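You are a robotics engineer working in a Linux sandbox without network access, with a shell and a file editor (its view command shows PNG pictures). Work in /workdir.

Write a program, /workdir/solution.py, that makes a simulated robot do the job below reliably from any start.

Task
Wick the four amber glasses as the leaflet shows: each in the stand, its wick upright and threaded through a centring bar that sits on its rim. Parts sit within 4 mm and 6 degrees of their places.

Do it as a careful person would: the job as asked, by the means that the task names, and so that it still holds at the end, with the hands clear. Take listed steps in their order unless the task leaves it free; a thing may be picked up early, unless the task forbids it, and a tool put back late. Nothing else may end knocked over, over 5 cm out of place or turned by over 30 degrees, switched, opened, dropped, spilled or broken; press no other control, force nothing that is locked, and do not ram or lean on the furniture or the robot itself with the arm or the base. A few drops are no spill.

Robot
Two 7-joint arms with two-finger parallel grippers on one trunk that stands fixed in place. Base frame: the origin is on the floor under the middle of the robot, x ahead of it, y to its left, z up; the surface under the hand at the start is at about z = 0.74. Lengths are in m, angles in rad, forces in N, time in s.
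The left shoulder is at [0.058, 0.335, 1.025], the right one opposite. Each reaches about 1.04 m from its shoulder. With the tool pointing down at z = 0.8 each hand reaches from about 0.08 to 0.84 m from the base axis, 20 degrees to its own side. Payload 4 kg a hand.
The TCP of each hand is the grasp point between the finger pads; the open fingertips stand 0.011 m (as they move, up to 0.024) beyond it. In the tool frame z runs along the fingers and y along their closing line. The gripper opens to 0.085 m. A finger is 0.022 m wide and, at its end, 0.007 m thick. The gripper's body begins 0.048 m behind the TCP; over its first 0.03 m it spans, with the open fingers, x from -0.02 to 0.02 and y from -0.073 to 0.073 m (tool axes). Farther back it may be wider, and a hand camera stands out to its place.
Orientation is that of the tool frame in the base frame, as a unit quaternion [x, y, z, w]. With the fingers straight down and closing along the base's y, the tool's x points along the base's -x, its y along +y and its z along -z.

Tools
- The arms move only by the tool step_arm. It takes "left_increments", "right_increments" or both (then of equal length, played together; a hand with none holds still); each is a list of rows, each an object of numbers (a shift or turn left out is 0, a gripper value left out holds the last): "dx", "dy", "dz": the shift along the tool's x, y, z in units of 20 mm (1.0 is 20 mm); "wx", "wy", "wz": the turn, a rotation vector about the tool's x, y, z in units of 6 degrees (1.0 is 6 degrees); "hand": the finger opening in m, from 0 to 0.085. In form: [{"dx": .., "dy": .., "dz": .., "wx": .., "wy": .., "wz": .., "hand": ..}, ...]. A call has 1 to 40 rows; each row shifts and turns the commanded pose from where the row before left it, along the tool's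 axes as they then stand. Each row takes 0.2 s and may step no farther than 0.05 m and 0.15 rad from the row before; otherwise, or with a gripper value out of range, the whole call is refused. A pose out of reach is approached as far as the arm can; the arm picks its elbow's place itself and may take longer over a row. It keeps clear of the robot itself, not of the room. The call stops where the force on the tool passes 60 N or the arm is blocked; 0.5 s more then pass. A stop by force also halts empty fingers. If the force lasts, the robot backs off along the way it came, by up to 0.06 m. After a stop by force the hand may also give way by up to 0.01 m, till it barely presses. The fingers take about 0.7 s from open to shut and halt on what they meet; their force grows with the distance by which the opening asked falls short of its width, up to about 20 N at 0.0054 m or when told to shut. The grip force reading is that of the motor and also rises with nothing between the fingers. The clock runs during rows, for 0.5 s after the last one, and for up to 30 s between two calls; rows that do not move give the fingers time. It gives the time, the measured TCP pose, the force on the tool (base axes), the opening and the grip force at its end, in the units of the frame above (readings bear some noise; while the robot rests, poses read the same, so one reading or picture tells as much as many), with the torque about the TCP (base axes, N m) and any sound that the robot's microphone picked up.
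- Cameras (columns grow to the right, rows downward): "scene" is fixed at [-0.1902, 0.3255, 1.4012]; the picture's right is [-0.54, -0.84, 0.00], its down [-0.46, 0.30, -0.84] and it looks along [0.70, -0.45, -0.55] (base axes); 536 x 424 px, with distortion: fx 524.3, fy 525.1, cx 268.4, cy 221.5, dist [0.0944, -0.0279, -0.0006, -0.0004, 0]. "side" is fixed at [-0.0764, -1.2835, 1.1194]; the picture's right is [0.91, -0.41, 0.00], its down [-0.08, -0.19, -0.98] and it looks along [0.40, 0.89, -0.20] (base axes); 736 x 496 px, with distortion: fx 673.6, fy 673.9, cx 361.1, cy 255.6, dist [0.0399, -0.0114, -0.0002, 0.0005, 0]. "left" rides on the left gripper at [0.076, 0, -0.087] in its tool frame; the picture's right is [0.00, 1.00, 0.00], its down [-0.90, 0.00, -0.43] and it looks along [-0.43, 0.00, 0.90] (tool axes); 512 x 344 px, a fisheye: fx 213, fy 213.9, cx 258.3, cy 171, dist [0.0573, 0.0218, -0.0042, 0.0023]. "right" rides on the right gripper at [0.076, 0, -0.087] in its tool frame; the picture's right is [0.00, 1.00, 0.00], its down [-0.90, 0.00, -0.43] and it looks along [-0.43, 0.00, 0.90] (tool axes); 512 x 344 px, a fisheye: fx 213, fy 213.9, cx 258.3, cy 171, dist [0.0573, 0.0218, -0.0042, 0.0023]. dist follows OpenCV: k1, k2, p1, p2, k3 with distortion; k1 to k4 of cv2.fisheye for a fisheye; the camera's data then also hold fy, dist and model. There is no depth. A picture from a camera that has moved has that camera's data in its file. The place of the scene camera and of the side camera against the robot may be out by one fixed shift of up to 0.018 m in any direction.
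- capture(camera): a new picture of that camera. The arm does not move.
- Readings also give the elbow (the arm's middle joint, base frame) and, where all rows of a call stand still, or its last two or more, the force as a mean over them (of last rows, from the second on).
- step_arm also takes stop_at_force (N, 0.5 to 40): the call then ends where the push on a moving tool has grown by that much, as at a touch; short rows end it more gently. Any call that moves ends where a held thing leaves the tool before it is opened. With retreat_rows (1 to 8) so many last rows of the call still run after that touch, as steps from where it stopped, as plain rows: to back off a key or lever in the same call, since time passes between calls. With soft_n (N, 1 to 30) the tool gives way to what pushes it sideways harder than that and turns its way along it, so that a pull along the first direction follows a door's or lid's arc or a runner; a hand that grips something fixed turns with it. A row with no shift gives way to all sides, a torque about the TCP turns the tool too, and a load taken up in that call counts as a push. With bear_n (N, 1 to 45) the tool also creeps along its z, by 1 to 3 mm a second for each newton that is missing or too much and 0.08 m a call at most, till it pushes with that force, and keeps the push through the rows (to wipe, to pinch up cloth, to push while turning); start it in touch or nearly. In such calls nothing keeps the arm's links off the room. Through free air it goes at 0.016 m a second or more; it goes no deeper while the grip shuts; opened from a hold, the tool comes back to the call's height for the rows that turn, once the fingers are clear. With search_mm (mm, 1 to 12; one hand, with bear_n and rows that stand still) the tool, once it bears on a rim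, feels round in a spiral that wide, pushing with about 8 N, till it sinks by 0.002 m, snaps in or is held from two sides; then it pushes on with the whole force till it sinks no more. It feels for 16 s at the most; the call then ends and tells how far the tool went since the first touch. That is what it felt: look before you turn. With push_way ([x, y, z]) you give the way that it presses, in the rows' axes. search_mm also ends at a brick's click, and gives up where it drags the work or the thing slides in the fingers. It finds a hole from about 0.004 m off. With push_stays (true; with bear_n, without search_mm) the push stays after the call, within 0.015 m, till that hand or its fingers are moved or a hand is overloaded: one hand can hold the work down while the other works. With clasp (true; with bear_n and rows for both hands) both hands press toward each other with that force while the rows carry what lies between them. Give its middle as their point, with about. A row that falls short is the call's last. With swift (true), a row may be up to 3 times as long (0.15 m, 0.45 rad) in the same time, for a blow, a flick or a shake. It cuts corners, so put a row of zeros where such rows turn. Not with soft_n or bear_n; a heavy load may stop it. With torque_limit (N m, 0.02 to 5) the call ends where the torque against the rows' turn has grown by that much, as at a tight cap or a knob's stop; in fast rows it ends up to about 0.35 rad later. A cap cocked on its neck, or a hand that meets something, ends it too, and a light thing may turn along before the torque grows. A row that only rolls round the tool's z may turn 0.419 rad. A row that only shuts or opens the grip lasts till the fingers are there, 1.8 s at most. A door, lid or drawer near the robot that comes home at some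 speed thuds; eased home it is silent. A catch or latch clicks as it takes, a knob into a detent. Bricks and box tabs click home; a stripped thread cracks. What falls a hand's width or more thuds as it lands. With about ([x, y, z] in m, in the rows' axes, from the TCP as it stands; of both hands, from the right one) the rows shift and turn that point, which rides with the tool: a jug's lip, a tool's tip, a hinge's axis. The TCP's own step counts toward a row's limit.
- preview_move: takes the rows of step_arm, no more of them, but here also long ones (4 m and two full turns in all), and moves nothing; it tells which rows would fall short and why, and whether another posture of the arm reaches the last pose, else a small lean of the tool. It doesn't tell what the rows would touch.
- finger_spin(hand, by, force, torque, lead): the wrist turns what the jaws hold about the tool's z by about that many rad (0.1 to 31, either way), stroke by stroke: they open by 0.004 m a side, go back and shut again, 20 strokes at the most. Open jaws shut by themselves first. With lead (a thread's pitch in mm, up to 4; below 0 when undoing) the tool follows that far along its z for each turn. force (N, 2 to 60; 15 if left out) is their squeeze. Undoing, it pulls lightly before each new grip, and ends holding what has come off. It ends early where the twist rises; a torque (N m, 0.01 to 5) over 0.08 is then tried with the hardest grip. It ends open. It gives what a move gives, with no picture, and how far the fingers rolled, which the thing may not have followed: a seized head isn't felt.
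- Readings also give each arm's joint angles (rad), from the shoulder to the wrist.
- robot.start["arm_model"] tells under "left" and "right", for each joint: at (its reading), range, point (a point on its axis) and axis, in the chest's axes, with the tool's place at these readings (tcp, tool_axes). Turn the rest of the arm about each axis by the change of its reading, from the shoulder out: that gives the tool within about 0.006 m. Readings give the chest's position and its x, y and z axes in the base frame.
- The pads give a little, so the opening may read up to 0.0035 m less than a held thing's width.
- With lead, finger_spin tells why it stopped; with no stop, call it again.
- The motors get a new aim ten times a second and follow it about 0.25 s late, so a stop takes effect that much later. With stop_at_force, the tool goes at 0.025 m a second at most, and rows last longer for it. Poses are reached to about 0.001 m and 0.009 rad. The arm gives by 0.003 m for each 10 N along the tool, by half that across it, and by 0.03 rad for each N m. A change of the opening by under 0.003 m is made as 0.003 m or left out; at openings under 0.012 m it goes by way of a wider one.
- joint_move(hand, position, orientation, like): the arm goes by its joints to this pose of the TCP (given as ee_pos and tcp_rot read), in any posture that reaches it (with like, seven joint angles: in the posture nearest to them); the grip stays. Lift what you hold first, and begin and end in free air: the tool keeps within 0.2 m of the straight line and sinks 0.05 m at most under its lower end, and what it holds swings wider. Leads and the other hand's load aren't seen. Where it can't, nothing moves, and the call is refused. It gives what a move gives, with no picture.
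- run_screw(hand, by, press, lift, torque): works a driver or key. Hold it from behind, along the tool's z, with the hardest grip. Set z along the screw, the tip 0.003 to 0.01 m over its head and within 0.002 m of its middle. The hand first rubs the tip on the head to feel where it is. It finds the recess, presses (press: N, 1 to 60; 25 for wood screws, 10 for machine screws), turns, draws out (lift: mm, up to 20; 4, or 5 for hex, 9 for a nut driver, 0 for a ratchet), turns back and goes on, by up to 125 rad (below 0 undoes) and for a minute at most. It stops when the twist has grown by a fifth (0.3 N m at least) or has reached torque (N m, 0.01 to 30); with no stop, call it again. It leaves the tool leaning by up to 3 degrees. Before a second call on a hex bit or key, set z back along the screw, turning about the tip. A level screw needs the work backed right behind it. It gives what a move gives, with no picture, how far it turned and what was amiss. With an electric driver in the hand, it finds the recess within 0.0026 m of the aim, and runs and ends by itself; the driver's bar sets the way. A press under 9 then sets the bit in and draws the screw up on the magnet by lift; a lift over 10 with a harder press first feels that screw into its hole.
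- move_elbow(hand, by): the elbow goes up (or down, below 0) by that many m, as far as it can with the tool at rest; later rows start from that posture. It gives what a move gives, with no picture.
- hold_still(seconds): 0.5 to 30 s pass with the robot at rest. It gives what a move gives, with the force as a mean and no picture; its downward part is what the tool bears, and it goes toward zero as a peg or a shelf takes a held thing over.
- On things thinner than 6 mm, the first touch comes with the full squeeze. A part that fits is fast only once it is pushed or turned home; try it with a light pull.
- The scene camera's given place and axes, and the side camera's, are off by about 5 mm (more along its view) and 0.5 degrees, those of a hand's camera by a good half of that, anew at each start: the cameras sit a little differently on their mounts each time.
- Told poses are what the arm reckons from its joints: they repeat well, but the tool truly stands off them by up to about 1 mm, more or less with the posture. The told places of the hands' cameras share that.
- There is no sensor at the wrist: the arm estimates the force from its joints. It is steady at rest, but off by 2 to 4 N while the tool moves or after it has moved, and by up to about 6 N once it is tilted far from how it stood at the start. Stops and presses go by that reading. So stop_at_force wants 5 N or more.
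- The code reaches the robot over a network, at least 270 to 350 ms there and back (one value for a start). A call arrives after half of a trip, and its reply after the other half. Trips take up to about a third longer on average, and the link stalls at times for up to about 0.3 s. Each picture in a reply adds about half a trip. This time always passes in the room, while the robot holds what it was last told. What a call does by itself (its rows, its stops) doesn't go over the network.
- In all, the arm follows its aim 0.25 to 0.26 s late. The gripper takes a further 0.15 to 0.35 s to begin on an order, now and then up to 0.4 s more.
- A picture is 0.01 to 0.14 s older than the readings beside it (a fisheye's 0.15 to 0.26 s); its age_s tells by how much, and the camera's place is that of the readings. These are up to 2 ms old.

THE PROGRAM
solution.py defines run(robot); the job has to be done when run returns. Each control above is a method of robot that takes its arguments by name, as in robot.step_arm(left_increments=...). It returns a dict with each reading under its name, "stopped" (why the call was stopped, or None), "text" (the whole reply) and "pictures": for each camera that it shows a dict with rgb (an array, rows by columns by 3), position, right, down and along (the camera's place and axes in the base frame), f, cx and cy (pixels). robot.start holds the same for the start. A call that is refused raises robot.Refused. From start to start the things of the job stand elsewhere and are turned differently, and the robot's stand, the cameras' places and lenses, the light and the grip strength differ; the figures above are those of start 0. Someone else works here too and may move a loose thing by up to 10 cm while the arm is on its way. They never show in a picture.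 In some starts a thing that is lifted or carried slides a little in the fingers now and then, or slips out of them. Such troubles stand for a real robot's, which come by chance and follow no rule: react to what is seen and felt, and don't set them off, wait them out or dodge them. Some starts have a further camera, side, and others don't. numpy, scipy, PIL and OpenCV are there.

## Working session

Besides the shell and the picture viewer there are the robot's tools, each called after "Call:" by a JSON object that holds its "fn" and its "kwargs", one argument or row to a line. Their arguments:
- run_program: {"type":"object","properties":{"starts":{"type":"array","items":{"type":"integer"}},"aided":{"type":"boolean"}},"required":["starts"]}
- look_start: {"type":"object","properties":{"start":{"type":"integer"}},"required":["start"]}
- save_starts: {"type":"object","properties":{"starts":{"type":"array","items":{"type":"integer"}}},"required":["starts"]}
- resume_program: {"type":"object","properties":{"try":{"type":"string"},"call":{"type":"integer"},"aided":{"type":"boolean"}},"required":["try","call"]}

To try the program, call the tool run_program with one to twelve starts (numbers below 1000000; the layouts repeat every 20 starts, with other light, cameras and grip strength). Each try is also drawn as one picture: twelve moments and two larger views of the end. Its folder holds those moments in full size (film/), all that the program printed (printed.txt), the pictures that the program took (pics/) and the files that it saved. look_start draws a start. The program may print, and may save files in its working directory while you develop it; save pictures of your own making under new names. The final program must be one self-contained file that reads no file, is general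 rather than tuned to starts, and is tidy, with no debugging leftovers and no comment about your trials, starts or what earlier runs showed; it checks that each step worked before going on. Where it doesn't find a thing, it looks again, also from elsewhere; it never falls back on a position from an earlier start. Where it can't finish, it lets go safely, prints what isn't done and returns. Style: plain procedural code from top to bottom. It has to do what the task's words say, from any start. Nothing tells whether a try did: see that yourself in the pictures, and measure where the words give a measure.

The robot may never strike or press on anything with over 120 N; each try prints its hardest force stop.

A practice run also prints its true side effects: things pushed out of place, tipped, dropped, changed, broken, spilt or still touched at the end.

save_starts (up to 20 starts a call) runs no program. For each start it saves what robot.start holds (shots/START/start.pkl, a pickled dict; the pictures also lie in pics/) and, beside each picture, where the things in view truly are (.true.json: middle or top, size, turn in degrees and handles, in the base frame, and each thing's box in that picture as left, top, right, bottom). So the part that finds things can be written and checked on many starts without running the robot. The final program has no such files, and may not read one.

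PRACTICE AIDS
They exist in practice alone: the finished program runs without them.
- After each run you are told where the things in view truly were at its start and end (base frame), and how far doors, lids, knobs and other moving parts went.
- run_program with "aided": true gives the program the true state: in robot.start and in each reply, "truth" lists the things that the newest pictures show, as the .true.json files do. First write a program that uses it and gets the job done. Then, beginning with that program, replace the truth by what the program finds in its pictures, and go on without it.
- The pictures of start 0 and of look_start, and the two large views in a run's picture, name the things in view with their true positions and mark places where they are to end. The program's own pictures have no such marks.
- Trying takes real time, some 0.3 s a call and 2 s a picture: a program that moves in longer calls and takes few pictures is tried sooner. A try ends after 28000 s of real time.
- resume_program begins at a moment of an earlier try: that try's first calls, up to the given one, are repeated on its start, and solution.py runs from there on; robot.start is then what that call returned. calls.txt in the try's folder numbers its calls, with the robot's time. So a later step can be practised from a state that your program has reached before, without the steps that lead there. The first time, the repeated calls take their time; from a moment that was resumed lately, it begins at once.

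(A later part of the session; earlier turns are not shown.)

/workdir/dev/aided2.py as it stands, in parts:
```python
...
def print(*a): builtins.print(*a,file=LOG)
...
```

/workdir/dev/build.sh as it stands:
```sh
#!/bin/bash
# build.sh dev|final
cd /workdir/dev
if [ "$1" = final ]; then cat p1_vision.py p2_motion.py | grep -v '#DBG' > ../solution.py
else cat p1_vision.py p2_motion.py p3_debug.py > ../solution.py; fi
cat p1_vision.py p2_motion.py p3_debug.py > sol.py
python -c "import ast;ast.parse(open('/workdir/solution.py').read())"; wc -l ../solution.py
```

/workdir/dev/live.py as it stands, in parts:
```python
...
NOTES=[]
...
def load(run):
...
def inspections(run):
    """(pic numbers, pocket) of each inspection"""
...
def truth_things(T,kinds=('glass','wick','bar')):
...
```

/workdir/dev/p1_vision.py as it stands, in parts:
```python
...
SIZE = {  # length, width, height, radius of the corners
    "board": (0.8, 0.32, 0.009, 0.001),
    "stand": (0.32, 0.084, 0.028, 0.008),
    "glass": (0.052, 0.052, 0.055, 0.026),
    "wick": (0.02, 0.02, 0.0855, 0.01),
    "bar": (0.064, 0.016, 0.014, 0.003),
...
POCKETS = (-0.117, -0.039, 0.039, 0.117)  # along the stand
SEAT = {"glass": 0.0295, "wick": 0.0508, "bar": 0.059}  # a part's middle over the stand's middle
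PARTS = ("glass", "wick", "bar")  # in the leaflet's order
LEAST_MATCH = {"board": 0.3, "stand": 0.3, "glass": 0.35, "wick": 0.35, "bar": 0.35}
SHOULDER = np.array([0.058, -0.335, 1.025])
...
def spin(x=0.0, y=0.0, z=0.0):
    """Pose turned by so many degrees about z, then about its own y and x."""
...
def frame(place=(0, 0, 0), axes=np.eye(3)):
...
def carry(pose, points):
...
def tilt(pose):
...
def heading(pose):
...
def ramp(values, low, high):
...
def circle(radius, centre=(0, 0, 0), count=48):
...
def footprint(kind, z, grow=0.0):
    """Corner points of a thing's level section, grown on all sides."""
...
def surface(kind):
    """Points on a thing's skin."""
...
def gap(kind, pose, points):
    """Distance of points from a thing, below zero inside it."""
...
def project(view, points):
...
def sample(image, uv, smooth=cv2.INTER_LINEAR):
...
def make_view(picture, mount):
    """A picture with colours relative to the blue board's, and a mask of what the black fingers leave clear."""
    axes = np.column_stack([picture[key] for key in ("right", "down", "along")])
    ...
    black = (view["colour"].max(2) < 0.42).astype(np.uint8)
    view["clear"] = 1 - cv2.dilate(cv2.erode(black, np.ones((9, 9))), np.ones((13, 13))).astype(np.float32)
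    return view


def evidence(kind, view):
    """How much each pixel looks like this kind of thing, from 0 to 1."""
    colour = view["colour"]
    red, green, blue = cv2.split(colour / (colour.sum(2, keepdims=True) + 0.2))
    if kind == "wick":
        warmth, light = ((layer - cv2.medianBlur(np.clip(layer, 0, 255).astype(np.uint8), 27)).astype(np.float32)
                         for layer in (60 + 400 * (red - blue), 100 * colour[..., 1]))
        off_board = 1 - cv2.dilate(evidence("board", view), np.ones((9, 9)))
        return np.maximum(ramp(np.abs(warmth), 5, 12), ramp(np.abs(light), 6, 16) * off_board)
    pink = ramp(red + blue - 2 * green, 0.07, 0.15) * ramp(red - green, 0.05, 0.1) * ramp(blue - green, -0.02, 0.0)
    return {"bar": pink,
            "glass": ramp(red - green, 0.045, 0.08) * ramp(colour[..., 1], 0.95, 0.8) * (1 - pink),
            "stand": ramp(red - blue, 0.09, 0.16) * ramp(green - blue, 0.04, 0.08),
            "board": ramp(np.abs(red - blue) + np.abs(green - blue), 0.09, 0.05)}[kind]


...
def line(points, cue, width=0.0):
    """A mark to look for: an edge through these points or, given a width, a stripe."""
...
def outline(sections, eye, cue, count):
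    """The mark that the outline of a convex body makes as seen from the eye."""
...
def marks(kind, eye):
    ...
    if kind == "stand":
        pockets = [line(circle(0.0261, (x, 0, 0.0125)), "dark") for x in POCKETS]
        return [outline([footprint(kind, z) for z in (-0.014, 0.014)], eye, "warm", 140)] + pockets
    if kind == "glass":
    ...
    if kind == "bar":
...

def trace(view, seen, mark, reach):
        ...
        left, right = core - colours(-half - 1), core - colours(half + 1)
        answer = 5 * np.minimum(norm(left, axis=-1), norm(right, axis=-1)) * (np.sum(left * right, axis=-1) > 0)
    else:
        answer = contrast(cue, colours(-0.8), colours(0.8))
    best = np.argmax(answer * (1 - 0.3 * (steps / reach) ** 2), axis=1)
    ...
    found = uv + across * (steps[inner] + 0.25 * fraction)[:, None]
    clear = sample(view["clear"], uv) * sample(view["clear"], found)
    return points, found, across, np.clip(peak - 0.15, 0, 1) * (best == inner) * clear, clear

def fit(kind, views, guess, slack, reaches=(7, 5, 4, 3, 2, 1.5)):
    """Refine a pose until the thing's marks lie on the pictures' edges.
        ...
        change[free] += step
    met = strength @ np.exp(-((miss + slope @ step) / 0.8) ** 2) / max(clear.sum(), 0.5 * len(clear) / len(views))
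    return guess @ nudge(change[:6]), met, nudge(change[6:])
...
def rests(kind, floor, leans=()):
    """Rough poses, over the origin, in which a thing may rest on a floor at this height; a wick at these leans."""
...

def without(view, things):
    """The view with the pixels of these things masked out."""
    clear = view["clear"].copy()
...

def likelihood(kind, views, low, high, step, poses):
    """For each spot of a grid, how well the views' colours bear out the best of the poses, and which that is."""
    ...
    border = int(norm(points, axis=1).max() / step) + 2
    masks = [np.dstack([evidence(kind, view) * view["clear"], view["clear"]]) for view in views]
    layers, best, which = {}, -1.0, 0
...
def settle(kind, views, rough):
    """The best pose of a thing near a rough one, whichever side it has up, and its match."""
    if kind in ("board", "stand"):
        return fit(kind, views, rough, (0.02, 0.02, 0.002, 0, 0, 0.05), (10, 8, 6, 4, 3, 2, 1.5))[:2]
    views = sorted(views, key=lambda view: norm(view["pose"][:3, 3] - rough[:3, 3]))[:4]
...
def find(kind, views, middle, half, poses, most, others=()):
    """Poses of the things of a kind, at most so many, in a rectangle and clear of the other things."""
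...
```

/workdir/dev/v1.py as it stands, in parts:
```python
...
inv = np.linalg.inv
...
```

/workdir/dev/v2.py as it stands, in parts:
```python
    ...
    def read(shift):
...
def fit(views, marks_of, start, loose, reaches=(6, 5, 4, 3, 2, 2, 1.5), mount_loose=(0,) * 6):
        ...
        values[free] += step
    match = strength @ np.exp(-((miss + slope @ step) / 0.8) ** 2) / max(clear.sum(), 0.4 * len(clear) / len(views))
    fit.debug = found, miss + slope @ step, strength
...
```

```bash
cd /workdir/dev; python - <<'EOF'
import re
s=open('p1_vision.py').read()
def rep(a,b):
    global s
    assert s.count(a)==1,(s.count(a),a)
    s=s.replace(a,b)
rep('''LEAST_MATCH = {"board": 0.3, "stand": 0.3, "glass": 0.35, "wick": 0.35, "bar": 0.35}''','''LEAST_MATCH = {"board": 0.3, "stand": 0.25, "glass": 0.35, "wick": 0.28, "bar": 0.33}''')
rep('''    """A picture with colours relative to the blue board's, and a mask of what the black fingers leave clear."""''','''    """A picture with colours relative to the blue board's, and how far each pixel's sight is clear:
    not at all where the black fingers are."""''')
rep('''    view["clear"] = 1 - cv2.dilate(cv2.erode(black, np.ones((9, 9))), np.ones((13, 13))).astype(np.float32)
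    return view
''','''    view["clear"] = 1 - cv2.dilate(cv2.erode(black, np.ones((9, 9))), np.ones((13, 13))).astype(np.float32)
    return view


def without(view, things):
    """The view with what lies behind these things masked out."""
    clear = view["clear"].copy()
    for thing in things:
        hull = cv2.convexHull(project(view, carry(thing["pose"], surface(thing["kind"]))).astype(np.int32))
        screen = cv2.fillConvexPoly(np.ones_like(clear), hull, norm((thing["pose"] - view["pose"])[:3, 3]))
        clear = np.minimum(clear, cv2.erode(screen, np.ones((5, 5))))
    return dict(view, clear=clear)


def paleness(colour):
    """1 for the wick's white and anything bluer, 0 for wood and amber."""
    return ramp((colour[..., 0] - colour[..., 2]) / (colour[..., 0] + colour[..., 2] + 0.01), 0.46, 0.36)
''')
rep('''        return np.maximum(ramp(np.abs(warmth), 5, 12), ramp(np.abs(light), 6, 16) * off_board)''','''        return np.maximum(ramp(np.abs(warmth), 5, 12), ramp(np.abs(light), 6, 16) * off_board) * paleness(colour)''')
rep('''line(circle(0.0261, (x, 0, 0.0125)), "dark")''','''line(circle(0.026, (x, 0, 0.012)), "dark")''')
rep('''outline([footprint(kind, z) for z in (-0.014, 0.014)], eye, "warm", 140)''','''outline([footprint(kind, z, -0.0004) for z in (-0.014, 0.014)], eye, "warm", 200)''')
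rep('''(np.sum(left * right, axis=-1) > 0)
''','''(np.sum(left * right, axis=-1) > 0)
        answer *= paleness(core)
''')
rep('''    clear = sample(view["clear"], uv) * sample(view["clear"], found)
''','''    clear = np.minimum(*(sample(view["clear"], spots, cv2.INTER_NEAREST) for spots in (uv, found))) > norm(placed, axis=1)
''')
rep('''max(clear.sum(), 0.5 * len(clear) / len(views))''','''max(clear.sum(), 0.4 * len(clear) / len(views))''')
a=s.index('def without(view, things):\n    """The view with the pixels'); b=s.index('def likelihood')
s=s[:a]+s[b:]
rep('''    masks = [np.dstack([evidence(kind, view) * view["clear"], view["clear"]]) for view in views]''','''    masks = [np.dstack([evidence(kind, view), np.ones_like(view["clear"])]) * (view["clear"] == 1)[..., None]
             for view in views]''')
rep('''(0.02, 0.02, 0.002, 0, 0, 0.05), (10,''','''(0.02, 0.02, 0, 0, 0, 0.05), (10,''')
open('p1_vision.py','w').write(s)
EOF
./build.sh dev
cat > t_insp.py <<'EOF'
from live import *
for run in ('011_start100','011_start101','011_start118'):
    L,M,P=load(run)
    for pics,pocket in inspections(run):
        V=[make_view(P[n][0],M) for n in pics]; T=P[pics[1]][1]
        S=truth_things(T,['stand'])[0]['pose']@spin(z=180); c=carry(S,(POCKETS[pocket],0,SEAT['wick']))
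        TT=[t for t in truth_things(T) if gap('stand',S,t['pose'][:3,3]*(1,1,0)+(0,0,.763))<0]
        near={t['kind']:t for t in TT if norm((t['pose'][:3,3]-c)[:2])<.03}
        Vs=[without(v,TT) for v in V]; o=[]
        for vv in (Vs,Vs[:1],Vs[1:]):
            p,m,_=fit('stand',vv,S,(.002,.002,0,0,0,.01)); off=inv(S)@p
            o.append('%.2f [%4.1f %4.1f] %4.1f'%(m,*((carry(p,(POCKETS[pocket],0,0))-carry(S,(POCKETS[pocket],0,0)))[:2]*1e3),heading(off)))
        o=['stand '+' / '.join(o)]
        for kind in('glass','bar','wick'):
            place=S@frame((POCKETS[pocket],0,SEAT[kind]))@spin(z=90)
            pose,m=settle(kind,V,place)
            if kind in near:
                o.append('%s %.2f %s t%.0f/%d'%(kind,m,(pose[:3,3]-near[kind]['pose'][:3,3])*1e3,tilt(pose),near[kind]['tilt']))
                if kind=='bar': V=[without(v,[dict(kind='bar',pose=pose)]) for v in V]
            else:
                NOTES.clear(); find(kind,V,c,.02,rests(kind,place[2,3]-SIZE[kind][2]/2,(0,10,20,30)),1)
                o.append('no %s %.2f %.2f'%(kind,m,max([n[3] for n in NOTES if n[0]=='find']+[0])))
                if kind=='glass': break
        print(run[-3:],pics[0],pocket,' | '.join(o))
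EOF
time python t_insp.py
```

```text
981 ../solution.py
100 26 0 stand 0.70 [ 0.1 -0.1]  0.3 / 0.71 [ 0.4 -0.3]  0.3 / 0.74 [-0.1  0.4]  0.2 | no glass 0.17 0.24
100 30 1 stand 0.70 [-0.0  0.2]  0.2 / 0.77 [-0.1  0.3]  0.2 / 0.67 [ 0.2 -0.0]  0.2 | no glass 0.20 0.23
100 34 2 stand 0.74 [ 0.1  0.1]  0.2 / 0.72 [ 0.5  0.2]  0.2 / 0.81 [-0.1  0.0]  0.2 | no glass 0.20 0.22
100 38 3 stand 0.76 [-0.2  0.4]  0.2 / 0.79 [-0.1  0.3]  0.2 / 0.73 [-0.4  0.3]  0.3 | no glass 0.20 0.25
100 56 0 stand 0.70 [ 0.3 -0.3]  0.3 / 0.65 [ 0.2 -0.3]  0.3 / 0.76 [ 0.2 -0.8]  0.1 | glass 0.73 [ 0.46  0.58 -0.62] t1/0 | no bar 0.05 0.00 | no wick 0.09 0.36
100 74 1 stand 0.73 [ 0.1 -0.3]  0.2 / 0.82 [ 0.1  0.2]  0.2 / 0.68 [ 0.2 -0.4]  0.2 | glass 0.72 [ 0.09  0.49 -0.77] t1/0 | no bar 0.06 0.00 | no wick 0.08 0.29
100 92 2 stand 0.73 [-0.1 -0.1]  0.2 / 0.58 [-0.9 -0.5] -0.5 / 0.86 [-0.1  0.3]  0.2 | glass 0.72 [-0.03 -0.03 -0.97] t1/0 | no bar 0.06 0.00 | no wick 0.11 0.36
100 110 3 stand 0.73 [-0.1  0.0]  0.2 / 0.85 [-0.1 -0.4]  0.2 / 0.54 [-3.4  0.3]  0.3 | glass 0.72 [ 0.12  0.51 -0.78] t1/0 | no bar 0.05 0.00 | no wick 0.11 0.30
100 132 0 stand 0.66 [-0.1  0.4]  0.2 / 0.53 [-3.6 -0.2]  0.2 / 0.59 [-0.2  1.5]  0.1 | glass 0.71 [-0.15  0.48 -1.06] t1/0 | no bar 0.04 0.00 | no wick 0.09 0.39
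100 136 1 stand 0.70 [ 0.1  0.5]  0.2 / 0.77 [ 0.1  0.4]  0.2 / 0.40 [-3.1  0.1]  0.2 | glass 0.73 [ 0.14  0.37 -0.88] t1/0 | no bar 0.06 0.00 | no wick 0.11 0.31
100 140 2 stand 0.73 [ 0.0 -0.1]  0.2 / 0.46 [-3.3  0.1]  0.3 / 0.88 [ 0.1  0.0]  0.2 | glass 0.70 [ 0.24  0.12 -0.53] t1/0 | no bar 0.05 0.00 | no wick 0.09 0.37
100 144 3 stand 0.73 [-0.1 -0.2]  0.2 / 0.84 [-0.1 -0.3]  0.2 / 0.52 [-3.5  0.1]  0.4 | glass 0.71 [ 0.19  0.22 -0.79] t1/0 | no bar 0.06 0.00 | no wick 0.10 0.30
100 166 0 stand 0.68 [ 0.0  0.5]  0.2 / 0.58 [ 0.0  0.8]  0.2 / 0.53 [-3.5 -0.0]  0.2 | glass 0.71 [ 0.22  0.27 -0.91] t1/0 | no bar 0.05 0.00 | no wick 0.09 0.35
100 170 1 stand 0.70 [ 0.2  0.6]  0.2 / 0.42 [-3.2  0.2]  0.2 / 0.77 [ 0.2  0.3]  0.2 | glass 0.71 [ 0.09  0.49 -0.55] t1/0 | no bar 0.05 0.00 | no wick 0.10 0.37
100 174 2 stand 0.75 [ 0.1  0.3]  0.2 / 0.88 [ 0.2  0.3]  0.2 / 0.44 [-3.2  0.1]  0.4 | glass 0.70 [ 0.45  0.15 -0.64] t1/0 | no bar 0.06 0.00 | no wick 0.10 0.35
100 178 3 stand 0.74 [ 0.0 -0.3]  0.2 / 0.52 [-3.3  0.2]  0.3 / 0.84 [ 0.0 -0.6]  0.2 | glass 0.72 [ 0.25  0.39 -0.6 ] t1/0 | no bar 0.05 0.00 | no wick 0.09 0.32
100 200 0 stand 0.68 [ 0.3  0.3]  0.3 / 0.51 [-3.5 -0.2]  0.2 / 0.57 [ 0.3  0.8]  0.2 | glass 0.71 [ 0.29  0.6  -0.39] t1/0 | no bar 0.05 0.00 | no wick 0.08 0.36
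100 204 1 stand 0.71 [ 0.1  0.4]  0.2 / 0.78 [ 0.1  0.2]  0.2 / 0.42 [-3.2 -0.1]  0.3 | glass 0.71 [ 0.03  0.49 -0.68] t1/0 | no bar 0.05 0.00 | no wick 0.08 0.33
100 208 2 stand 0.73 [ 0.3  0.0]  0.2 / 0.43 [-3.1  0.0]  0.2 / 0.87 [ 0.4  0.0]  0.2 | glass 0.69 [ 0.55  0.19 -0.52] t1/0 | no bar 0.06 0.00 | no wick 0.08 0.36
100 212 3 stand 0.75 [ 0.3 -0.2]  0.2 / 0.82 [ 0.1 -0.4]  0.2 / 0.62 [ 0.6 -0.2]  0.1 | glass 0.72 [-0.18  0.26 -0.71] t1/0 | no bar 0.06 0.00 | no wick 0.08 0.29
100 230 3 stand 0.73 [-0.0 -0.1]  0.3 / 0.62 [ 0.4  0.0]  0.3 / 0.83 [-0.2 -0.4]  0.2 | glass 0.75 [-0.56  0.33 -0.5 ] t1/0 | no bar 0.08 0.00 | wick 0.77 [-0.23 -0.42 -0.37] t0/0
100 252 0 stand 0.63 [ 0.0  0.3]  0.2 / 0.54 [-2.8 -0.3]  0.3 / 0.56 [ 0.0  1.1]  0.2 | glass 0.72 [ 0.1   0.5  -0.89] t1/0 | no bar 0.05 0.00 | no wick 0.08 0.29
100 256 1 stand 0.69 [ 0.2  0.5]  0.2 / 0.76 [ 0.2  0.3]  0.2 / 0.43 [-3.3 -0.1]  0.2 | glass 0.69 [ 0.14  0.49 -0.72] t1/0 | no bar 0.05 0.00 | no wick 0.08 0.37
100 260 2 stand 0.73 [ 0.1  0.2]  0.2 / 0.42 [-3.3 -0.1]  0.3 / 0.87 [ 0.1  0.3]  0.2 | glass 0.69 [ 0.21  0.06 -0.61] t1/0 | no bar 0.05 0.00 | no wick 0.12 0.35
100 264 3 stand 0.75 [-0.0 -0.3]  0.3 / 0.83 [-0.2 -0.3]  0.2 / 0.63 [ 0.3 -0.2]  0.2 | glass 0.75 [-0.51  0.24 -0.54] t1/0 | no bar 0.08 0.00 | wick 0.79 [-0.25 -0.61 -0.29] t0/0
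100 290 0 stand 0.66 [-0.1  0.3]  0.2 / 0.58 [-0.1  1.0]  0.2 / 0.51 [-3.4 -0.1]  0.2 | glass 0.70 [ 0.27  0.27 -1.05] t1/0 | no bar 0.05 0.00 | no wick 0.09 0.41
100 294 1 stand 0.71 [ 0.2  0.6]  0.2 / 0.43 [-3.0  0.1]  0.2 / 0.77 [ 0.2  0.3]  0.2 | glass 0.72 [ 0.26  0.38 -0.63] t1/0 | no bar 0.05 0.00 | no wick 0.08 0.33
100 298 2 stand 0.75 [ 0.1  0.3]  0.2 / 0.87 [ 0.1  0.4]  0.2 / 0.44 [-3.3  0.2]  0.4 | glass 0.69 [ 0.28  0.26 -0.62] t1/0 | no bar 0.06 0.00 | no wick 0.08 0.34
100 302 3 stand 0.72 [-0.1 -0.2]  0.2 / 0.52 [-3.7  0.2]  0.4 / 0.83 [-0.1 -0.5]  0.2 | glass 0.72 [ 0.19  0.5  -0.54] t1/0 | no bar 0.05 0.00 | wick 0.79 [-0.1  -0.28  0.48] t0/0
100 320 2 stand 0.73 [-0.0  0.2]  0.2 / 0.86 [-0.0  0.4]  0.2 / 0.42 [-3.1  0.0]  0.3 | glass 0.72 [ 0.06  0.26 -0.81] t1/0 | no bar 0.10 0.00 | wick 0.75 [ 0.29  0.09 -0.28] t0/0
100 342 0 stand 0.64 [ 0.3  0.2]  0.3 / 0.55 [-2.9 -0.1]  0.2 / 0.58 [ 0.3  0.9]  0.2 | glass 0.73 [ 0.38  0.24 -0.59] t1/0 | no bar 0.05 0.00 | no wick 0.09 0.40
100 346 1 stand 0.70 [-0.0  0.2]  0.2 / 0.77 [-0.1  0.3]  0.2 / 0.41 [-3.3 -0.1]  0.3 | glass 0.70 [-0.04  0.37 -0.81] t1/0 | no bar 0.05 0.00 | no wick 0.11 0.32
100 350 2 stand 0.72 [ 0.2  0.0]  0.2 / 0.43 [-3.0  0.1]  0.3 / 0.87 [ 0.2  0.1]  0.2 | glass 0.73 [ 0.56  0.04 -0.59] t1/0 | no bar 0.05 0.00 | wick 0.74 [ 0.5  -0.02 -0.25] t0/0
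100 354 3 stand 0.75 [-0.0 -0.3]  0.3 / 0.85 [-0.0 -0.6]  0.2 / 0.62 [ 0.1 -0.1]  0.3 | glass 0.75 [-0.51  0.27 -0.27] t1/0 | no bar 0.07 0.00 | wick 0.78 [-0.29 -0.58 -0.15] t0/0
100 376 0 stand 0.66 [ 0.3  0.4]  0.3 / 0.52 [-3.3 -0.0]  0.2 / 0.59 [ 0.3  1.3]  0.2 | glass 0.72 [ 0.33  0.48 -0.76] t1/0 | no bar 0.05 0.00 | no wick 0.08 0.36
100 380 1 stand 0.69 [ 0.2  0.4]  0.2 / 0.77 [ 0.2  0.3]  0.2 / 0.41 [-3.2 -0.3]  0.3 | glass 0.70 [ 0.37  0.26 -0.64] t1/0 | no bar 0.04 0.00 | no wick 0.09 0.39
100 384 2 stand 0.73 [ 0.3  0.0]  0.2 / 0.43 [-2.9  0.1]  0.3 / 0.86 [ 0.3  0.4]  0.2 | glass 0.71 [ 0.41  0.04 -0.84] t1/0 | no bar 0.09 0.00 | wick 0.71 [ 0.54  0.01 -0.49] t0/0
100 388 3 stand 0.70 [ 0.3 -0.2]  0.1 / 0.83 [ 0.3 -0.6]  0.2 / 0.52 [-3.5  0.1]  0.4 | glass 0.72 [ 0.33  0.23 -0.51] t1/0 | no bar 0.07 0.00 | wick 0.80 [ 0.25 -0.55  0.33] t0/0
100 410 0 stand 0.66 [ 0.1  0.3]  0.2 / 0.58 [ 0.1  1.0]  0.3 / 0.50 [-3.5 -0.2]  0.1 | glass 0.70 [ 0.39  0.11 -0.87] t1/0 | no bar 0.05 0.00 | no wick 0.08 0.36
100 414 1 stand 0.68 [ 0.0  0.4]  0.2 / 0.41 [-3.2  0.0]  0.2 / 0.76 [ 0.0  0.5]  0.2 | glass 0.70 [ 0.05  0.14 -0.95] t1/0 | no bar 0.04 0.00 | no wick 0.10 0.37
100 418 2 stand 0.74 [-0.1 -0.2]  0.2 / 0.88 [-0.1 -0.2]  0.2 / 0.42 [-3.6  0.3]  0.3 | glass 0.71 [ 0.23 -0.   -0.7 ] t1/0 | no bar 0.12 0.00 | wick 0.78 [ 0.19  0.06 -0.41] t0/0
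100 422 3 stand 0.72 [ 0.2  0.0]  0.2 / 0.52 [-3.1  0.4]  0.3 / 0.84 [ 0.2 -0.3]  0.3 | glass 0.73 [ 0.51  0.53 -0.61] t1/0 | no bar 0.09 0.00 | wick 0.82 [-0.08 -0.25 -0.16] t0/0
100 444 0 stand 0.63 [ 0.3  0.2]  0.3 / 0.52 [-2.9 -0.2]  0.3 / 0.57 [ 0.3  1.0]  0.2 | glass 0.71 [ 0.5   0.19 -0.61] t1/0 | no bar 0.05 0.00 | no wick 0.08 0.37
100 448 1 stand 0.72 [ 0.2  0.4]  0.2 / 0.77 [ 0.2  0.4]  0.3 / 0.40 [-3.1  0.4]  0.2 | glass 0.72 [ 0.3   0.35 -0.75] t1/0 | no bar 0.05 0.00 | no wick 0.08 0.36
100 452 2 stand 0.73 [ 0.1  0.2]  0.2 / 0.44 [-2.9  0.0]  0.3 / 0.87 [ 0.2  0.4]  0.2 | glass 0.71 [ 0.38  0.14 -0.56] t1/0 | no bar 0.13 0.00 | wick 0.75 [ 0.47  0.08 -0.51] t0/0
100 456 3 stand 0.74 [ 0.2 -0.1]  0.2 / 0.83 [ 0.1 -0.5]  0.2 / 0.60 [ 0.3  0.0]  0.2 | glass 0.75 [-0.41  0.21 -0.69] t1/0 | no bar 0.07 0.00 | wick 0.74 [-0.13 -0.54 -0.28] t0/0
100 478 0 stand 0.65 [ 0.3  0.6]  0.3 / 0.54 [-3.2  0.1]  0.1 / 0.57 [ 0.3  0.8]  0.2 | glass 0.71 [ 0.43  0.53 -0.39] t1/0 | no bar 0.05 0.00 | no wick 0.09 0.41
100 482 1 stand 0.70 [ 0.1  0.2]  0.2 / 0.78 [ 0.1  0.4]  0.2 / 0.40 [-3.2 -0.2]  0.2 | glass 0.70 [-0.01  0.21 -1.01] t1/0 | no bar 0.05 0.00 | no wick 0.08 0.32
100 486 2 stand 0.72 [-0.1  0.2]  0.2 / 0.44 [-3.1  0.3]  0.2 / 0.87 [-0.0  0.3]  0.2 | glass 0.72 [ 0.01  0.26 -0.58] t1/0 | no bar 0.09 0.00 | wick 0.70 [ 0.24 -0.18 -0.98] t0/0
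100 490 3 stand 0.74 [ 0.2 -0.1]  0.2 / 0.83 [ 0.2 -0.2]  0.2 / 0.60 [ 0.5 -0.1]  0.1 | glass 0.74 [-0.22  0.31 -0.63] t1/0 | no bar 0.07 0.00 | wick 0.79 [-0.17 -0.48 -0.22] t0/0
100 512 0 stand 0.66 [ 0.3  0.3]  0.3 / 0.56 [ 0.3  0.9]  0.3 / 0.51 [-3.5 -0.1]  0.2 | glass 0.69 [ 0.    0.46 -0.73] t1/0 | no bar 0.04 0.00 | no wick 0.08 0.37
100 516 1 stand 0.69 [ 0.1  0.5]  0.2 / 0.40 [-3.1  0.0]  0.2 / 0.78 [ 0.1  0.7]  0.2 | glass 0.71 [-0.05  0.54 -0.8 ] t1/0 | no bar 0.05 0.00 | no wick 0.10 0.33
100 520 2 stand 0.76 [ 0.2  0.1]  0.2 / 0.87 [ 0.2  0.2]  0.2 / 0.53 [ 0.4 -0.3]  0.2 | glass 0.74 [-0.17  0.22 -0.17] t1/0 | no bar 0.07 0.00 | wick 0.74 [ 0.46 -0.03  0.26] t0/0
100 524 3 stand 0.74 [ 0.1 -0.1]  0.2 / 0.59 [-0.0  0.0]  0.2 / 0.84 [ 0.2 -0.5]  0.2 | glass 0.73 [-0.4   0.16 -0.8 ] t1/0 | no bar 0.07 0.00 | wick 0.75 [ 0.17 -0.5  -0.58] t0/0
101 26 0 stand 0.66 [ 0.2 -0.5]  0.0 / 0.68 [ 0.8 -0.6]  0.1 / 0.76 [-0.1  0.1] -0.0 | no glass 0.27 0.24
101 30 1 stand 0.71 [ 0.1 -0.3]  0.1 / 0.77 [-0.0 -0.2]  0.1 / 0.69 [ 0.5 -0.4]  0.1 | no glass 0.20 0.21
101 34 2 stand 0.76 [ 0.2 -0.2]  0.0 / 0.70 [ 0.4 -0.5]  0.1 / 0.84 [ 0.0 -0.1]  0.0 | no glass 0.27 0.25
101 38 3 stand 0.80 [-0.3 -0.3]  0.1 / 0.82 [-0.1 -0.2]  0.0 / 0.80 [-0.6 -0.4]  0.2 | no glass 0.21 0.21
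101 56 0 stand 0.70 [ 0.3 -0.6]  0.1 / 0.67 [ 1.0 -0.6]  0.3 / 0.79 [ 0.3 -0.1]  0.1 | glass 0.74 [ 0.5   0.44 -0.78] t1/0 | no bar 0.07 0.00 | no wick 0.10 0.37
101 74 1 stand 0.72 [ 0.1 -1.0]  0.1 / 0.80 [ 0.1 -1.4]  0.1 / 0.67 [ 0.3 -0.9]  0.0 | glass 0.77 [ 0.13 -0.36 -0.91] t1/0 | no bar 0.05 0.00 | no wick 0.09 0.35
101 92 2 stand 0.78 [-0.1 -0.3]  0.1 / 0.87 [-0.1  0.1]  0.1 / 0.75 [-0.3 -0.8]  0.1 | glass 0.77 [-0.72  0.47 -1.06] t1/0 | no bar 0.07 0.00 | no wick 0.10 0.28
101 110 3 stand 0.75 [ 0.2 -0.6]  0.0 / 0.52 [-3.8 -0.4]  0.2 / 0.86 [ 0.2 -0.8]  0.1 | glass 0.73 [-0.14  0.04 -0.82] t1/0 | no bar 0.07 0.00 | no wick 0.11 0.32
101 132 0 stand 0.65 [ 0.2  0.2]  0.1 / 0.56 [-4.3  0.0]  0.0 / 0.59 [ 0.1  0.7]  0.0 | glass 0.73 [ 0.22  0.82 -0.88] t1/0 | no bar 0.07 0.00 | no wick 0.10 0.39
101 136 1 stand 0.71 [-0.0  0.1]  0.0 / 0.80 [-0.0  0.7]  0.0 / 0.48 [-4.1  0.0]  0.1 | glass 0.76 [ 0.   -0.27 -0.73] t1/0 | no bar 0.06 0.00 | no wick 0.10 0.42
101 140 2 stand 0.75 [ 0.1 -0.1]  0.1 / 0.41 [-4.1 -0.3]  0.2 / 0.89 [ 0.1 -0.0]  0.1 | glass 0.74 [-0.24  0.41 -0.71] t1/0 | no bar 0.04 0.00 | no wick 0.09 0.41
101 144 3 stand 0.73 [ 0.1 -0.7]  0.1 / 0.84 [ 0.1 -0.8]  0.1 / 0.55 [-3.8 -0.4]  0.1 | glass 0.75 [ 0.07 -0.12 -1.02] t1/0 | no bar 0.06 0.00 | no wick 0.11 0.29
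101 162 3 stand 0.74 [ 0.4 -0.6]  0.0 / 0.55 [-4.0 -0.2]  0.2 / 0.84 [ 0.4 -0.9]  0.0 | glass 0.76 [ 0.32  0.03 -0.68] t1/0 | no bar 0.07 0.00 | wick 0.76 [ 0.49  0.   -0.46] t0/0
101 184 0 stand 0.65 [ 0.2  0.1]  0.1 / 0.58 [ 0.2  0.9]  0.1 / 0.52 [-3.9 -0.3]  0.1 | glass 0.73 [ 0.38  0.58 -0.81] t1/0 | no bar 0.05 0.00 | no wick 0.10 0.41
101 188 1 stand 0.69 [ 0.3 -0.2]  0.0 / 0.48 [-3.7 -0.4]  0.0 / 0.80 [ 0.2  0.6] -0.0 | glass 0.74 [ 0.26 -0.62 -1.12] t1/0 | no bar 0.05 0.00 | no wick 0.09 0.41
101 192 2 stand 0.73 [ 0.1 -0.1]  0.1 / 0.89 [ 0.0 -0.1]  0.1 / 0.43 [-4.2 -0.0]  0.2 | glass 0.75 [-0.18  0.23 -1.31] t1/0 | no bar 0.05 0.00 | no wick 0.10 0.32
101 196 3 stand 0.73 [ 0.2 -0.5]  0.0 / 0.53 [-4.0 -0.2]  0.2 / 0.85 [ 0.1 -1.1]  0.0 | glass 0.78 [ 0.01  0.01 -1.16] t1/0 | no bar 0.11 0.00 | wick 0.78 [ 0.27 -0.19 -0.69] t0/0
101 218 0 stand 0.65 [ 0.3 -0.1]  0.1 / 0.55 [-4.2 -0.4]  0.1 / 0.59 [ 0.2  0.7]  0.1 | glass 0.74 [ 0.27  0.49 -0.6 ] t1/0 | no bar 0.05 0.00 | no wick 0.10 0.31
101 222 1 stand 0.72 [ 0.1  0.0]  0.1 / 0.80 [ 0.1  0.3]  0.1 / 0.45 [ 0.2 -0.1]  0.1 | glass 0.74 [ 0.11 -0.25 -0.81] t1/0 | no bar 0.05 0.00 | no wick 0.09 0.32
101 226 2 stand 0.77 [ 0.3 -0.3]  0.1 / 0.43 [-3.7  0.0]  0.2 / 0.90 [ 0.2 -0.3]  0.1 | glass 0.76 [ 0.14  0.29 -0.69] t1/0 | no bar 0.05 0.00 | no wick 0.10 0.31
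101 230 3 stand 0.77 [ 0.1 -0.6]  0.0 / 0.84 [ 0.2 -0.9]  0.0 / 0.64 [-0.6 -0.5]  0.2 | glass 0.77 [-0.48  0.24 -1.03] t1/0 | no bar 0.07 0.00 | wick 0.85 [ 0.29  0.22 -0.32] t0/0
101 252 0 stand 0.66 [ 0.2  0.1]  0.0 / 0.54 [-4.1 -0.2] -0.0 / 0.59 [ 0.1  1.1] -0.0 | glass 0.74 [ 0.35  0.62 -0.68] t1/0 | no bar 0.05 0.00 | no wick 0.10 0.37
101 256 1 stand 0.67 [ 0.2  0.3]  0.0 / 0.78 [ 0.2  0.6]  0.0 / 0.46 [-4.3  0.3] -0.1 | glass 0.73 [ 0.15 -0.33 -0.54] t0/0 | no bar 0.04 0.00 | no wick 0.09 0.31
101 260 2 stand 0.75 [ 0.3 -0.1]  0.0 / 0.42 [-4.0 -0.3]  0.1 / 0.89 [ 0.3 -0.1]  0.1 | glass 0.74 [ 0.09  0.31 -0.68] t1/0 | no bar 0.05 0.00 | no wick 0.10 0.42
101 264 3 stand 0.74 [ 0.3 -0.5]  0.0 / 0.85 [ 0.3 -0.5]  0.0 / 0.48 [-4.1 -0.4]  0.3 | glass 0.76 [-0.2   0.16 -1.24] t1/0 | no bar 0.07 0.00 | wick 0.76 [ 0.41 -0.07 -0.22] t0/0
101 289 0 stand 0.68 [ 0.2  0.1]  0.1 / 0.61 [ 0.1  1.0]  0.1 / 0.50 [-4.1 -0.3]  0.1 | glass 0.73 [ 0.26  0.56 -0.53] t1/0 | no bar 0.06 0.00 | no wick 0.11 0.38
101 293 1 stand 0.71 [ 0.2 -0.1]  0.1 / 0.41 [-3.8  0.0]  0.1 / 0.79 [ 0.2  0.3]  0.1 | glass 0.74 [-0.07 -0.28 -0.98] t1/0 | no bar 0.05 0.00 | no wick 0.09 0.35
101 297 2 stand 0.79 [ 0.1 -0.2]  0.1 / 0.88 [ 0.1 -0.1]  0.1 / 0.55 [ 0.0 -0.4]  0.1 | glass 0.75 [-0.59  0.39 -0.67] t1/0 | no bar 0.05 0.00 | no wick 0.09 0.37
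101 301 3 stand 0.78 [ 0.0 -0.6]  0.1 / 0.65 [-0.2 -0.5]  0.3 / 0.87 [ 0.1 -0.6]  0.0 | glass 0.77 [-0.41  0.22 -0.71] t1/0 | no bar 0.11 0.00 | wick 0.86 [ 0.2   0.06 -0.11] t0/0
101 323 0 stand 0.66 [ 0.2  0.0]  0.1 / 0.49 [-3.4 -0.3]  0.1 / 0.59 [ 0.2  0.5]  0.1 | glass 0.74 [ 0.24  0.49 -0.97] t1/0 | no bar 0.06 0.00 | no wick 0.09 0.39
101 327 1 stand 0.71 [ 0.2 -0.1]  0.1 / 0.79 [ 0.2  0.7]  0.1 / 0.47 [-3.6 -0.3]  0.2 | glass 0.75 [ 0.26 -0.45 -1.05] t1/0 | no bar 0.04 0.00 | no wick 0.10 0.36
101 331 2 stand 0.73 [ 0.2 -0.3]  0.1 / 0.41 [-3.8 -0.7]  0.1 / 0.88 [ 0.2 -0.2]  0.1 | glass 0.74 [-0.04  0.22 -0.86] t1/0 | no bar 0.05 0.00 | no wick 0.11 0.32
101 335 3 stand 0.78 [ 0.1 -0.6]  0.1 / 0.85 [ 0.2 -0.6]  0.0 / 0.67 [-0.2 -0.6]  0.3 | glass 0.77 [-0.48  0.22 -0.68] t1/0 | no bar 0.07 0.00 | wick 0.86 [ 0.21  0.08 -0.03] t0/0
101 357 0 stand 0.68 [ 0.3 -0.0]  0.1 / 0.50 [-4.1 -0.3] -0.1 / 0.60 [ 0.3  1.2]  0.1 | glass 0.73 [ 0.25  0.65 -0.94] t1/0 | no bar 0.05 0.00 | no wick 0.10 0.35
101 361 1 stand 0.70 [ 0.3 -0.0]  0.0 / 0.79 [ 0.2  0.8]  0.0 / 0.46 [-4.3 -0.3] -0.1 | glass 0.74 [ 0.16 -0.34 -0.65] t1/0 | no bar 0.05 0.00 | no wick 0.10 0.32
101 365 2 stand 0.74 [ 0.3 -0.3]  0.0 / 0.40 [-3.6  0.3]  0.2 / 0.89 [ 0.3 -0.2]  0.0 | glass 0.73 [-0.14  0.17 -1.11] t1/0 | no bar 0.05 0.00 | no wick 0.11 0.35
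101 369 3 stand 0.69 [ 0.4 -0.4]  0.0 / 0.85 [ 0.3 -0.8]  0.1 / 0.57 [-4.0  0.0]  0.2 | glass 0.77 [ 0.16  0.36 -0.54] t1/0 | no bar 0.06 0.00 | wick 0.78 [0.46 0.26 0.41] t0/0
101 391 0 stand 0.64 [ 0.2 -0.2]  0.1 / 0.60 [ 0.1  0.5] -0.0 / 0.53 [-4.2 -0.5]  0.1 | glass 0.73 [ 0.37  0.3  -0.74] t1/0 | no bar 0.04 0.00 | no wick 0.10 0.36
101 395 1 stand 0.70 [ 0.2 -0.1]  0.1 / 0.43 [-3.6 -0.0]  0.1 / 0.79 [ 0.1  0.3]  0.0 | glass 0.75 [ 0.24 -0.4  -1.04] t1/0 | no bar 0.05 0.00 | no wick 0.09 0.42
101 399 2 stand 0.72 [ 0.3  0.1]  0.1 / 0.88 [ 0.3  0.1]  0.1 / 0.46 [-4.0 -0.1]  0.1 | glass 0.74 [-0.02  0.43 -0.64] t1/0 | no bar 0.04 0.00 | no wick 0.10 0.35
101 403 3 stand 0.73 [ 0.2 -0.3]  0.0 / 0.51 [-3.8 -0.1]  0.2 / 0.86 [ 0.2 -0.7]  0.1 | glass 0.76 [ 0.01  0.15 -1.01] t1/0 | no bar 0.06 0.00 | wick 0.77 [0.31 0.2  0.17] t0/0
101 425 0 stand 0.67 [ 0.4  0.0]  0.1 / 0.56 [-3.8 -0.2]  0.0 / 0.58 [ 0.3  0.6]  0.0 | glass 0.73 [ 0.57  0.45 -0.74] t1/0 | no bar 0.05 0.00 | no wick 0.09 0.35
101 429 1 stand 0.68 [-0.0 -0.1]  0.0 / 0.80 [-0.0  0.7]  0.0 / 0.47 [-4.0 -0.0]  0.2 | glass 0.74 [-0.   -0.48 -1.04] t1/0 | no bar 0.05 0.00 | no wick 0.09 0.41
101 433 2 stand 0.75 [ 0.3  0.3]  0.0 / 0.42 [-3.6 -0.3]  0.2 / 0.88 [ 0.2  0.4]  0.0 | glass 0.74 [-0.14  0.61 -1.  ] t1/0 | no bar 0.04 0.00 | no wick 0.10 0.34
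101 437 3 stand 0.77 [ 0.1 -0.6]  0.1 / 0.85 [ 0.2 -1.0]  0.1 / 0.66 [-0.3 -0.3]  0.3 | glass 0.77 [-0.43  0.26 -0.67] t1/0 | no bar 0.13 0.00 | wick 0.83 [ 0.37  0.3  -0.17] t0/0
101 459 0 stand 0.65 [ 0.3 -0.1]  0.1 / 0.55 [-3.8 -0.4]  0.0 / 0.58 [ 0.2  0.8] -0.0 | glass 0.74 [ 0.32  0.4  -0.78] t1/0 | no bar 0.06 0.00 | no wick 0.09 0.33
101 463 1 stand 0.70 [ 0.3  0.1]  0.0 / 0.78 [ 0.3  0.3]  0.0 / 0.45 [-4.1 -0.0]  0.2 | glass 0.74 [ 0.32 -0.28 -0.74] t1/0 | no bar 0.05 0.00 | no wick 0.10 0.36
101 467 2 stand 0.72 [ 0.2  0.0]  0.1 / 0.47 [-3.6 -0.0]  0.1 / 0.89 [ 0.2  0.1]  0.1 | glass 0.74 [-0.13  0.5  -0.63] t1/0 | no bar 0.05 0.00 | no wick 0.09 0.35
101 471 3 stand 0.77 [ 0.1 -0.4]  0.1 / 0.84 [ 0.2 -0.6]  0.0 / 0.67 [-0.0 -0.3]  0.2 | glass 0.77 [-0.52  0.55 -0.4 ] t1/0 | no bar 0.11 0.00 | wick 0.87 [0.18 0.33 0.13] t0/0
101 493 0 stand 0.66 [ 0.4  0.1]  0.1 / 0.59 [ 0.4  0.6]  0.1 / 0.52 [-3.9 -0.2] -0.1 | glass 0.74 [ 0.48  0.41 -0.95] t1/0 | no bar 0.06 0.00 | no wick 0.10 0.31
101 497 1 stand 0.71 [ 0.2 -0.2]  0.1 / 0.44 [-3.7 -0.6]  0.1 / 0.79 [ 0.2  0.5]  0.1 | glass 0.74 [ 0.22 -0.53 -0.82] t1/0 | no bar 0.04 0.00 | no wick 0.10 0.32
101 501 2 stand 0.80 [ 0.0 -0.5]  0.1 / 0.89 [ 0.1 -0.5]  0.1 / 0.57 [-0.0 -0.5]  0.1 | glass 0.77 [-0.49  0.56 -0.55] t1/0 | no bar 0.06 0.00 | no wick 0.09 0.27
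101 505 3 stand 0.78 [ 0.1 -0.5]  0.1 / 0.64 [-0.1 -0.4]  0.2 / 0.86 [ 0.2 -0.7]  0.0 | glass 0.77 [-0.42  0.44 -0.68] t1/0 | no bar 0.07 0.00 | wick 0.87 [ 0.19  0.13 -0.38] t0/0
118 26 0 stand 0.67 [-0.2 -0.0]  0.4 / 0.67 [ 0.2 -0.1]  0.5 / 0.72 [-0.5  0.0]  0.3 | no glass 0.18 0.21
118 30 1 stand 0.69 [ 0.1  0.1]  0.4 / 0.73 [-0.1  0.4]  0.3 / 0.68 [ 0.1 -0.0]  0.4 | no glass 0.25 0.20
118 34 2 stand 0.72 [-0.0  0.0]  0.4 / 0.67 [ 0.1  0.1]  0.3 / 0.77 [-0.1 -0.1]  0.4 | no glass 0.26 0.22
118 38 3 stand 0.71 [-0.1 -0.1]  0.4 / 0.76 [-0.0  0.2]  0.3 / 0.67 [-0.1 -0.2]  0.5 | no glass 0.26 0.21
118 56 0 stand 0.67 [-0.1  0.1]  0.4 / 0.66 [-0.1  0.2]  0.4 / 0.69 [-0.3 -0.5]  0.2 | glass 0.68 [ 0.5  -0.07  0.12] t1/0 | no bar 0.07 0.00 | no wick 0.08 0.49
118 74 1 stand 0.67 [-0.1 -0.1]  0.4 / 0.73 [-0.0 -0.9]  0.4 / 0.62 [-0.4 -0.0]  0.3 | glass 0.69 [0.41 0.24 0.39] t1/0 | no bar 0.08 0.00 | no wick 0.11 0.45
118 92 2 stand 0.67 [ 0.1 -0.0]  0.4 / 0.58 [ 0.6 -0.4]  0.6 / 0.79 [ 0.0  0.1]  0.4 | glass 0.67 [-0.48  0.3   0.19] t1/0 | no bar 0.03 0.00 | no wick 0.10 0.41
118 124 0 stand 0.64 [ 0.0  0.2]  0.4 / 0.54 [-3.7  0.1]  0.3 / 0.52 [ 0.0 -0.2]  0.3 | glass 0.66 [ 0.73 -0.04  0.58] t1/0 | no bar 0.07 0.00 | no wick 0.11 0.48
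118 128 1 stand 0.66 [-0.0 -0.2]  0.3 / 0.81 [ 0.0 -1.0]  0.4 / 0.54 [-1.5 -0.1] -0.2 | glass 0.69 [0.56 0.08 0.19] t1/0 | no bar 0.08 0.00 | no wick 0.10 0.42
118 132 2 stand 0.66 [ 0.1  0.1]  0.4 / 0.58 [-0.8 -0.0] -0.1 / 0.78 [ 0.1  0.3]  0.4 | glass 0.65 [0.04 0.8  0.29] t1/0 | no bar 0.06 0.00 | no wick 0.08 0.37
118 136 3 stand 0.67 [ 0.3 -0.4]  0.4 / 0.77 [ 0.2 -0.4]  0.4 / 0.61 [ 0.3 -0.4]  1.0 | no glass 0.28 0.28
118 154 3 stand 0.66 [-0.1 -0.0]  0.3 / 0.81 [-0.1 -1.0]  0.3 / 0.58 [-2.6  0.4]  0.6 | glass 0.64 [-0.12  0.16  0.08] t1/0 | no bar 0.07 0.00 | no wick 0.09 0.40
118 173 3 stand 0.66 [-0.1 -0.3]  0.3 / 0.49 [-3.7  0.1]  0.7 / 0.79 [-0.1 -1.0]  0.3 | glass 0.70 [ 0.02 -0.09  0.31] t1/0 | no bar 0.06 0.00 | wick 0.74 [-0.21 -0.23  0.19] t0/0
118 191 2 stand 0.65 [ 0.1  0.2]  0.4 / 0.82 [-0.1  0.6]  0.4 / 0.40 [ 2.6  0.1]  0.2 | glass 0.70 [-0.6   0.56  0.25] t1/0 | no bar 0.10 0.00 | wick 0.53 [ 0.05  0.33 -0.13] t0/0
118 217 0 stand 0.61 [-0.0  0.4]  0.5 / 0.54 [-0.0  0.6]  0.4 / 0.56 [-3.3 -0.1]  0.3 | glass 0.70 [0.53 0.03 0.36] t1/0 | no bar 0.04 0.00 | no wick 0.09 0.39
118 221 1 stand 0.62 [-0.1  0.6]  0.4 / 0.49 [-2.6  0.2]  0.4 / 0.70 [-0.1  0.6]  0.4 | glass 0.67 [ 0.43 -0.03  0.48] t1/0 | no bar 0.08 0.00 | no wick 0.10 0.42
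118 225 2 stand 0.65 [ 0.2  0.1]  0.4 / 0.81 [ 0.1  0.3]  0.4 / 0.42 [ 2.5  0.0] -0.0 | glass 0.70 [-0.47  0.5   0.32] t1/0 | no bar 0.05 0.00 | wick 0.51 [ 0.43  0.3  -0.11] t0/0
118 229 3 stand 0.64 [ 0.1 -0.5]  0.4 / 0.50 [ 3.1 -0.1]  0.3 / 0.80 [ 0.2 -0.5]  0.3 | glass 0.67 [-0.53 -0.12  0.13] t1/0 | no bar 0.06 0.00 | wick 0.64 [ 0.21 -0.38 -0.11] t0/0
118 247 0 stand 0.59 [-0.4  0.3]  0.5 / 0.53 [-0.4  0.8]  0.3 / 0.58 [-2.8 -0.3]  0.4 | glass 0.68 [ 0.16  0.21 -0.25] t1/0 | no bar 0.07 0.00 | no wick 0.08 0.31
118 269 0 stand 0.58 [-0.1  0.4]  0.5 / 0.61 [-3.2 -0.2]  0.3 / 0.53 [-0.0  1.0]  0.4 | glass 0.71 [0.32 0.25 0.3 ] t1/0 | no bar 0.07 0.00 | no wick 0.10 0.28
118 273 1 stand 0.63 [-0.1  0.6]  0.4 / 0.72 [ 0.0  0.7]  0.4 / 0.50 [-2.7  0.3]  0.4 | glass 0.69 [0.54 0.2  0.17] t1/0 | no bar 0.07 0.00 | no wick 0.10 0.38
118 277 2 stand 0.64 [ 0.2  0.1]  0.4 / 0.48 [-2.6  0.1]  0.4 / 0.81 [ 0.2  0.3]  0.4 | glass 0.69 [0.08 0.72 0.52] t1/0 | no bar 0.05 0.00 | wick 0.68 [0.3  0.2  0.17] t0/0
118 281 3 stand 0.64 [-0.0 -0.5]  0.3 / 0.80 [ 0.1 -0.8]  0.3 / 0.54 [-2.9  0.4]  0.5 | glass 0.70 [ 0.13 -0.03  0.27] t1/0 | no bar 0.06 0.00 | wick 0.72 [-0.07 -0.16  0.03] t0/0
118 299 1 stand 0.61 [ 0.0  0.5]  0.4 / 0.69 [ 0.1  0.6]  0.4 / 0.48 [-2.8 -0.0]  0.5 | glass 0.72 [ 0.7  -0.04  0.18] t1/0 | no bar 0.06 0.00 | wick 0.64 [-0.16 -0.03 -0.04] t0/0
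118 317 0 stand 0.59 [ 0.2  0.2]  0.5 / 0.59 [-3.0 -0.2]  0.3 / 0.53 [ 0.1  0.9]  0.3 | glass 0.73 [0.39 0.48 0.18] t1/0 | no bar 0.06 0.00 | wick 0.72 [ 0.74 -0.19  0.61] t0/0
118 335 0 stand 0.58 [ 0.1  0.2]  0.6 / 0.52 [ 0.0  0.2]  0.4 / 0.58 [-2.6 -0.2]  0.5 | glass 0.72 [0.42 0.32 0.48] t1/0 | no bar 0.12 0.00 | wick 0.74 [-0.42 -0.15  0.78] t0/0
118 353 3 stand 0.62 [ 0.2 -0.3]  0.4 / 0.45 [ 3.8  0.0] -0.0 / 0.78 [ 0.1 -0.7]  0.4 | glass 0.51 [-0.47  0.27  0.74] t1/0 | bar 0.59 [0.19 0.04 0.51] t1/0 | wick 0.70 [ 0.36 -0.32  0.05] t3/3
118 371 2 stand 0.64 [ 0.3  0.3]  0.4 / 0.39 [ 3.2 -0.1]  0.3 / 0.81 [ 0.2  0.4]  0.4 | glass 0.51 [-0.18  0.6  -0.06] t1/0 | bar 0.51 [-0.29 -0.37 -0.32] t2/0 | wick 0.53 [-0.34  0.69 -0.31] t1/0
118 403 0 stand 0.58 [ 0.1  0.4]  0.4 / 0.53 [-3.1 -0.1]  0.3 / 0.52 [ 0.0  0.5]  0.3 | glass 0.73 [0.45 0.28 0.02] t1/0 | no bar 0.12 0.00 | wick 0.75 [-0.33 -0.15  0.47] t0/0
118 407 1 stand 0.62 [-0.2  0.6]  0.4 / 0.65 [-0.1  0.6]  0.4 / 0.47 [-2.9  0.0]  0.4 | glass 0.73 [0.43 0.22 0.25] t1/0 | no bar 0.10 0.00 | wick 0.74 [-0.29  0.04  0.17] t0/0
118 411 2 stand 0.65 [ 0.0  0.1]  0.4 / 0.46 [-2.4  0.3]  0.4 / 0.81 [ 0.1  0.1]  0.4 | glass 0.53 [-0.02  0.98  0.24] t1/0 | bar 0.51 [-0.4  -0.13  0.38] t0/0 | wick 0.60 [ 0.19  0.9  -0.23] t1/0
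118 415 3 stand 0.62 [ 0.2 -0.5]  0.2 / 0.71 [ 0.1 -0.6]  0.3 / 0.56 [-2.5  0.2]  0.5 | glass 0.53 [0.19 0.17 0.22] t1/0 | bar 0.56 [ 0.21 -0.57 -0.21] t1/0 | wick 0.70 [ 0.12 -0.74 -0.14] t2/3
118 433 0 stand 0.56 [-0.2  0.3]  0.4 / 0.47 [-0.1  0.4]  0.3 / 0.57 [-2.9  0.1]  0.4 | glass 0.57 [0.21 0.59 0.48] t1/0 | bar 0.57 [-0.08 -0.34  0.6 ] t1/0 | wick 0.59 [ 0.12  0.74 -0.03] t3/3
118 451 0 stand 0.55 [-0.1  0.3]  0.5 / 0.44 [-0.2  0.9]  0.4 / 0.57 [-2.8 -0.2]  0.4 | glass 0.56 [0.37 0.45 0.19] t1/0 | bar 0.59 [-0.17  0.01  0.73] t2/0 | wick 0.54 [ 0.08  0.26 -0.25] t2/3
118 482 1 stand 0.59 [-0.2  0.0]  0.4 / 0.52 [-0.2 -0.0]  0.4 / 0.46 [-3.0 -0.2]  0.4 | glass 0.52 [0.15 0.04 0.09] t1/0 | bar 0.59 [-0.24 -0.49  0.47] t0/0 | wick 0.68 [-0.44 -0.37 -0.32] t2/2
118 548 0 stand 0.55 [-0.6  0.1]  0.4 / 0.38 [-0.7  0.6]  0.3 / 0.57 [-3.0 -0.6]  0.4 | glass 0.57 [-0.02  0.49 -0.03] t1/0 | bar 0.64 [-0.57 -0.24  0.52] t2/0 | wick 0.69 [-0.55  0.06 -0.29] t2/2
real	1m5.734s
user	1m5.403s
sys	0m0.512s
```

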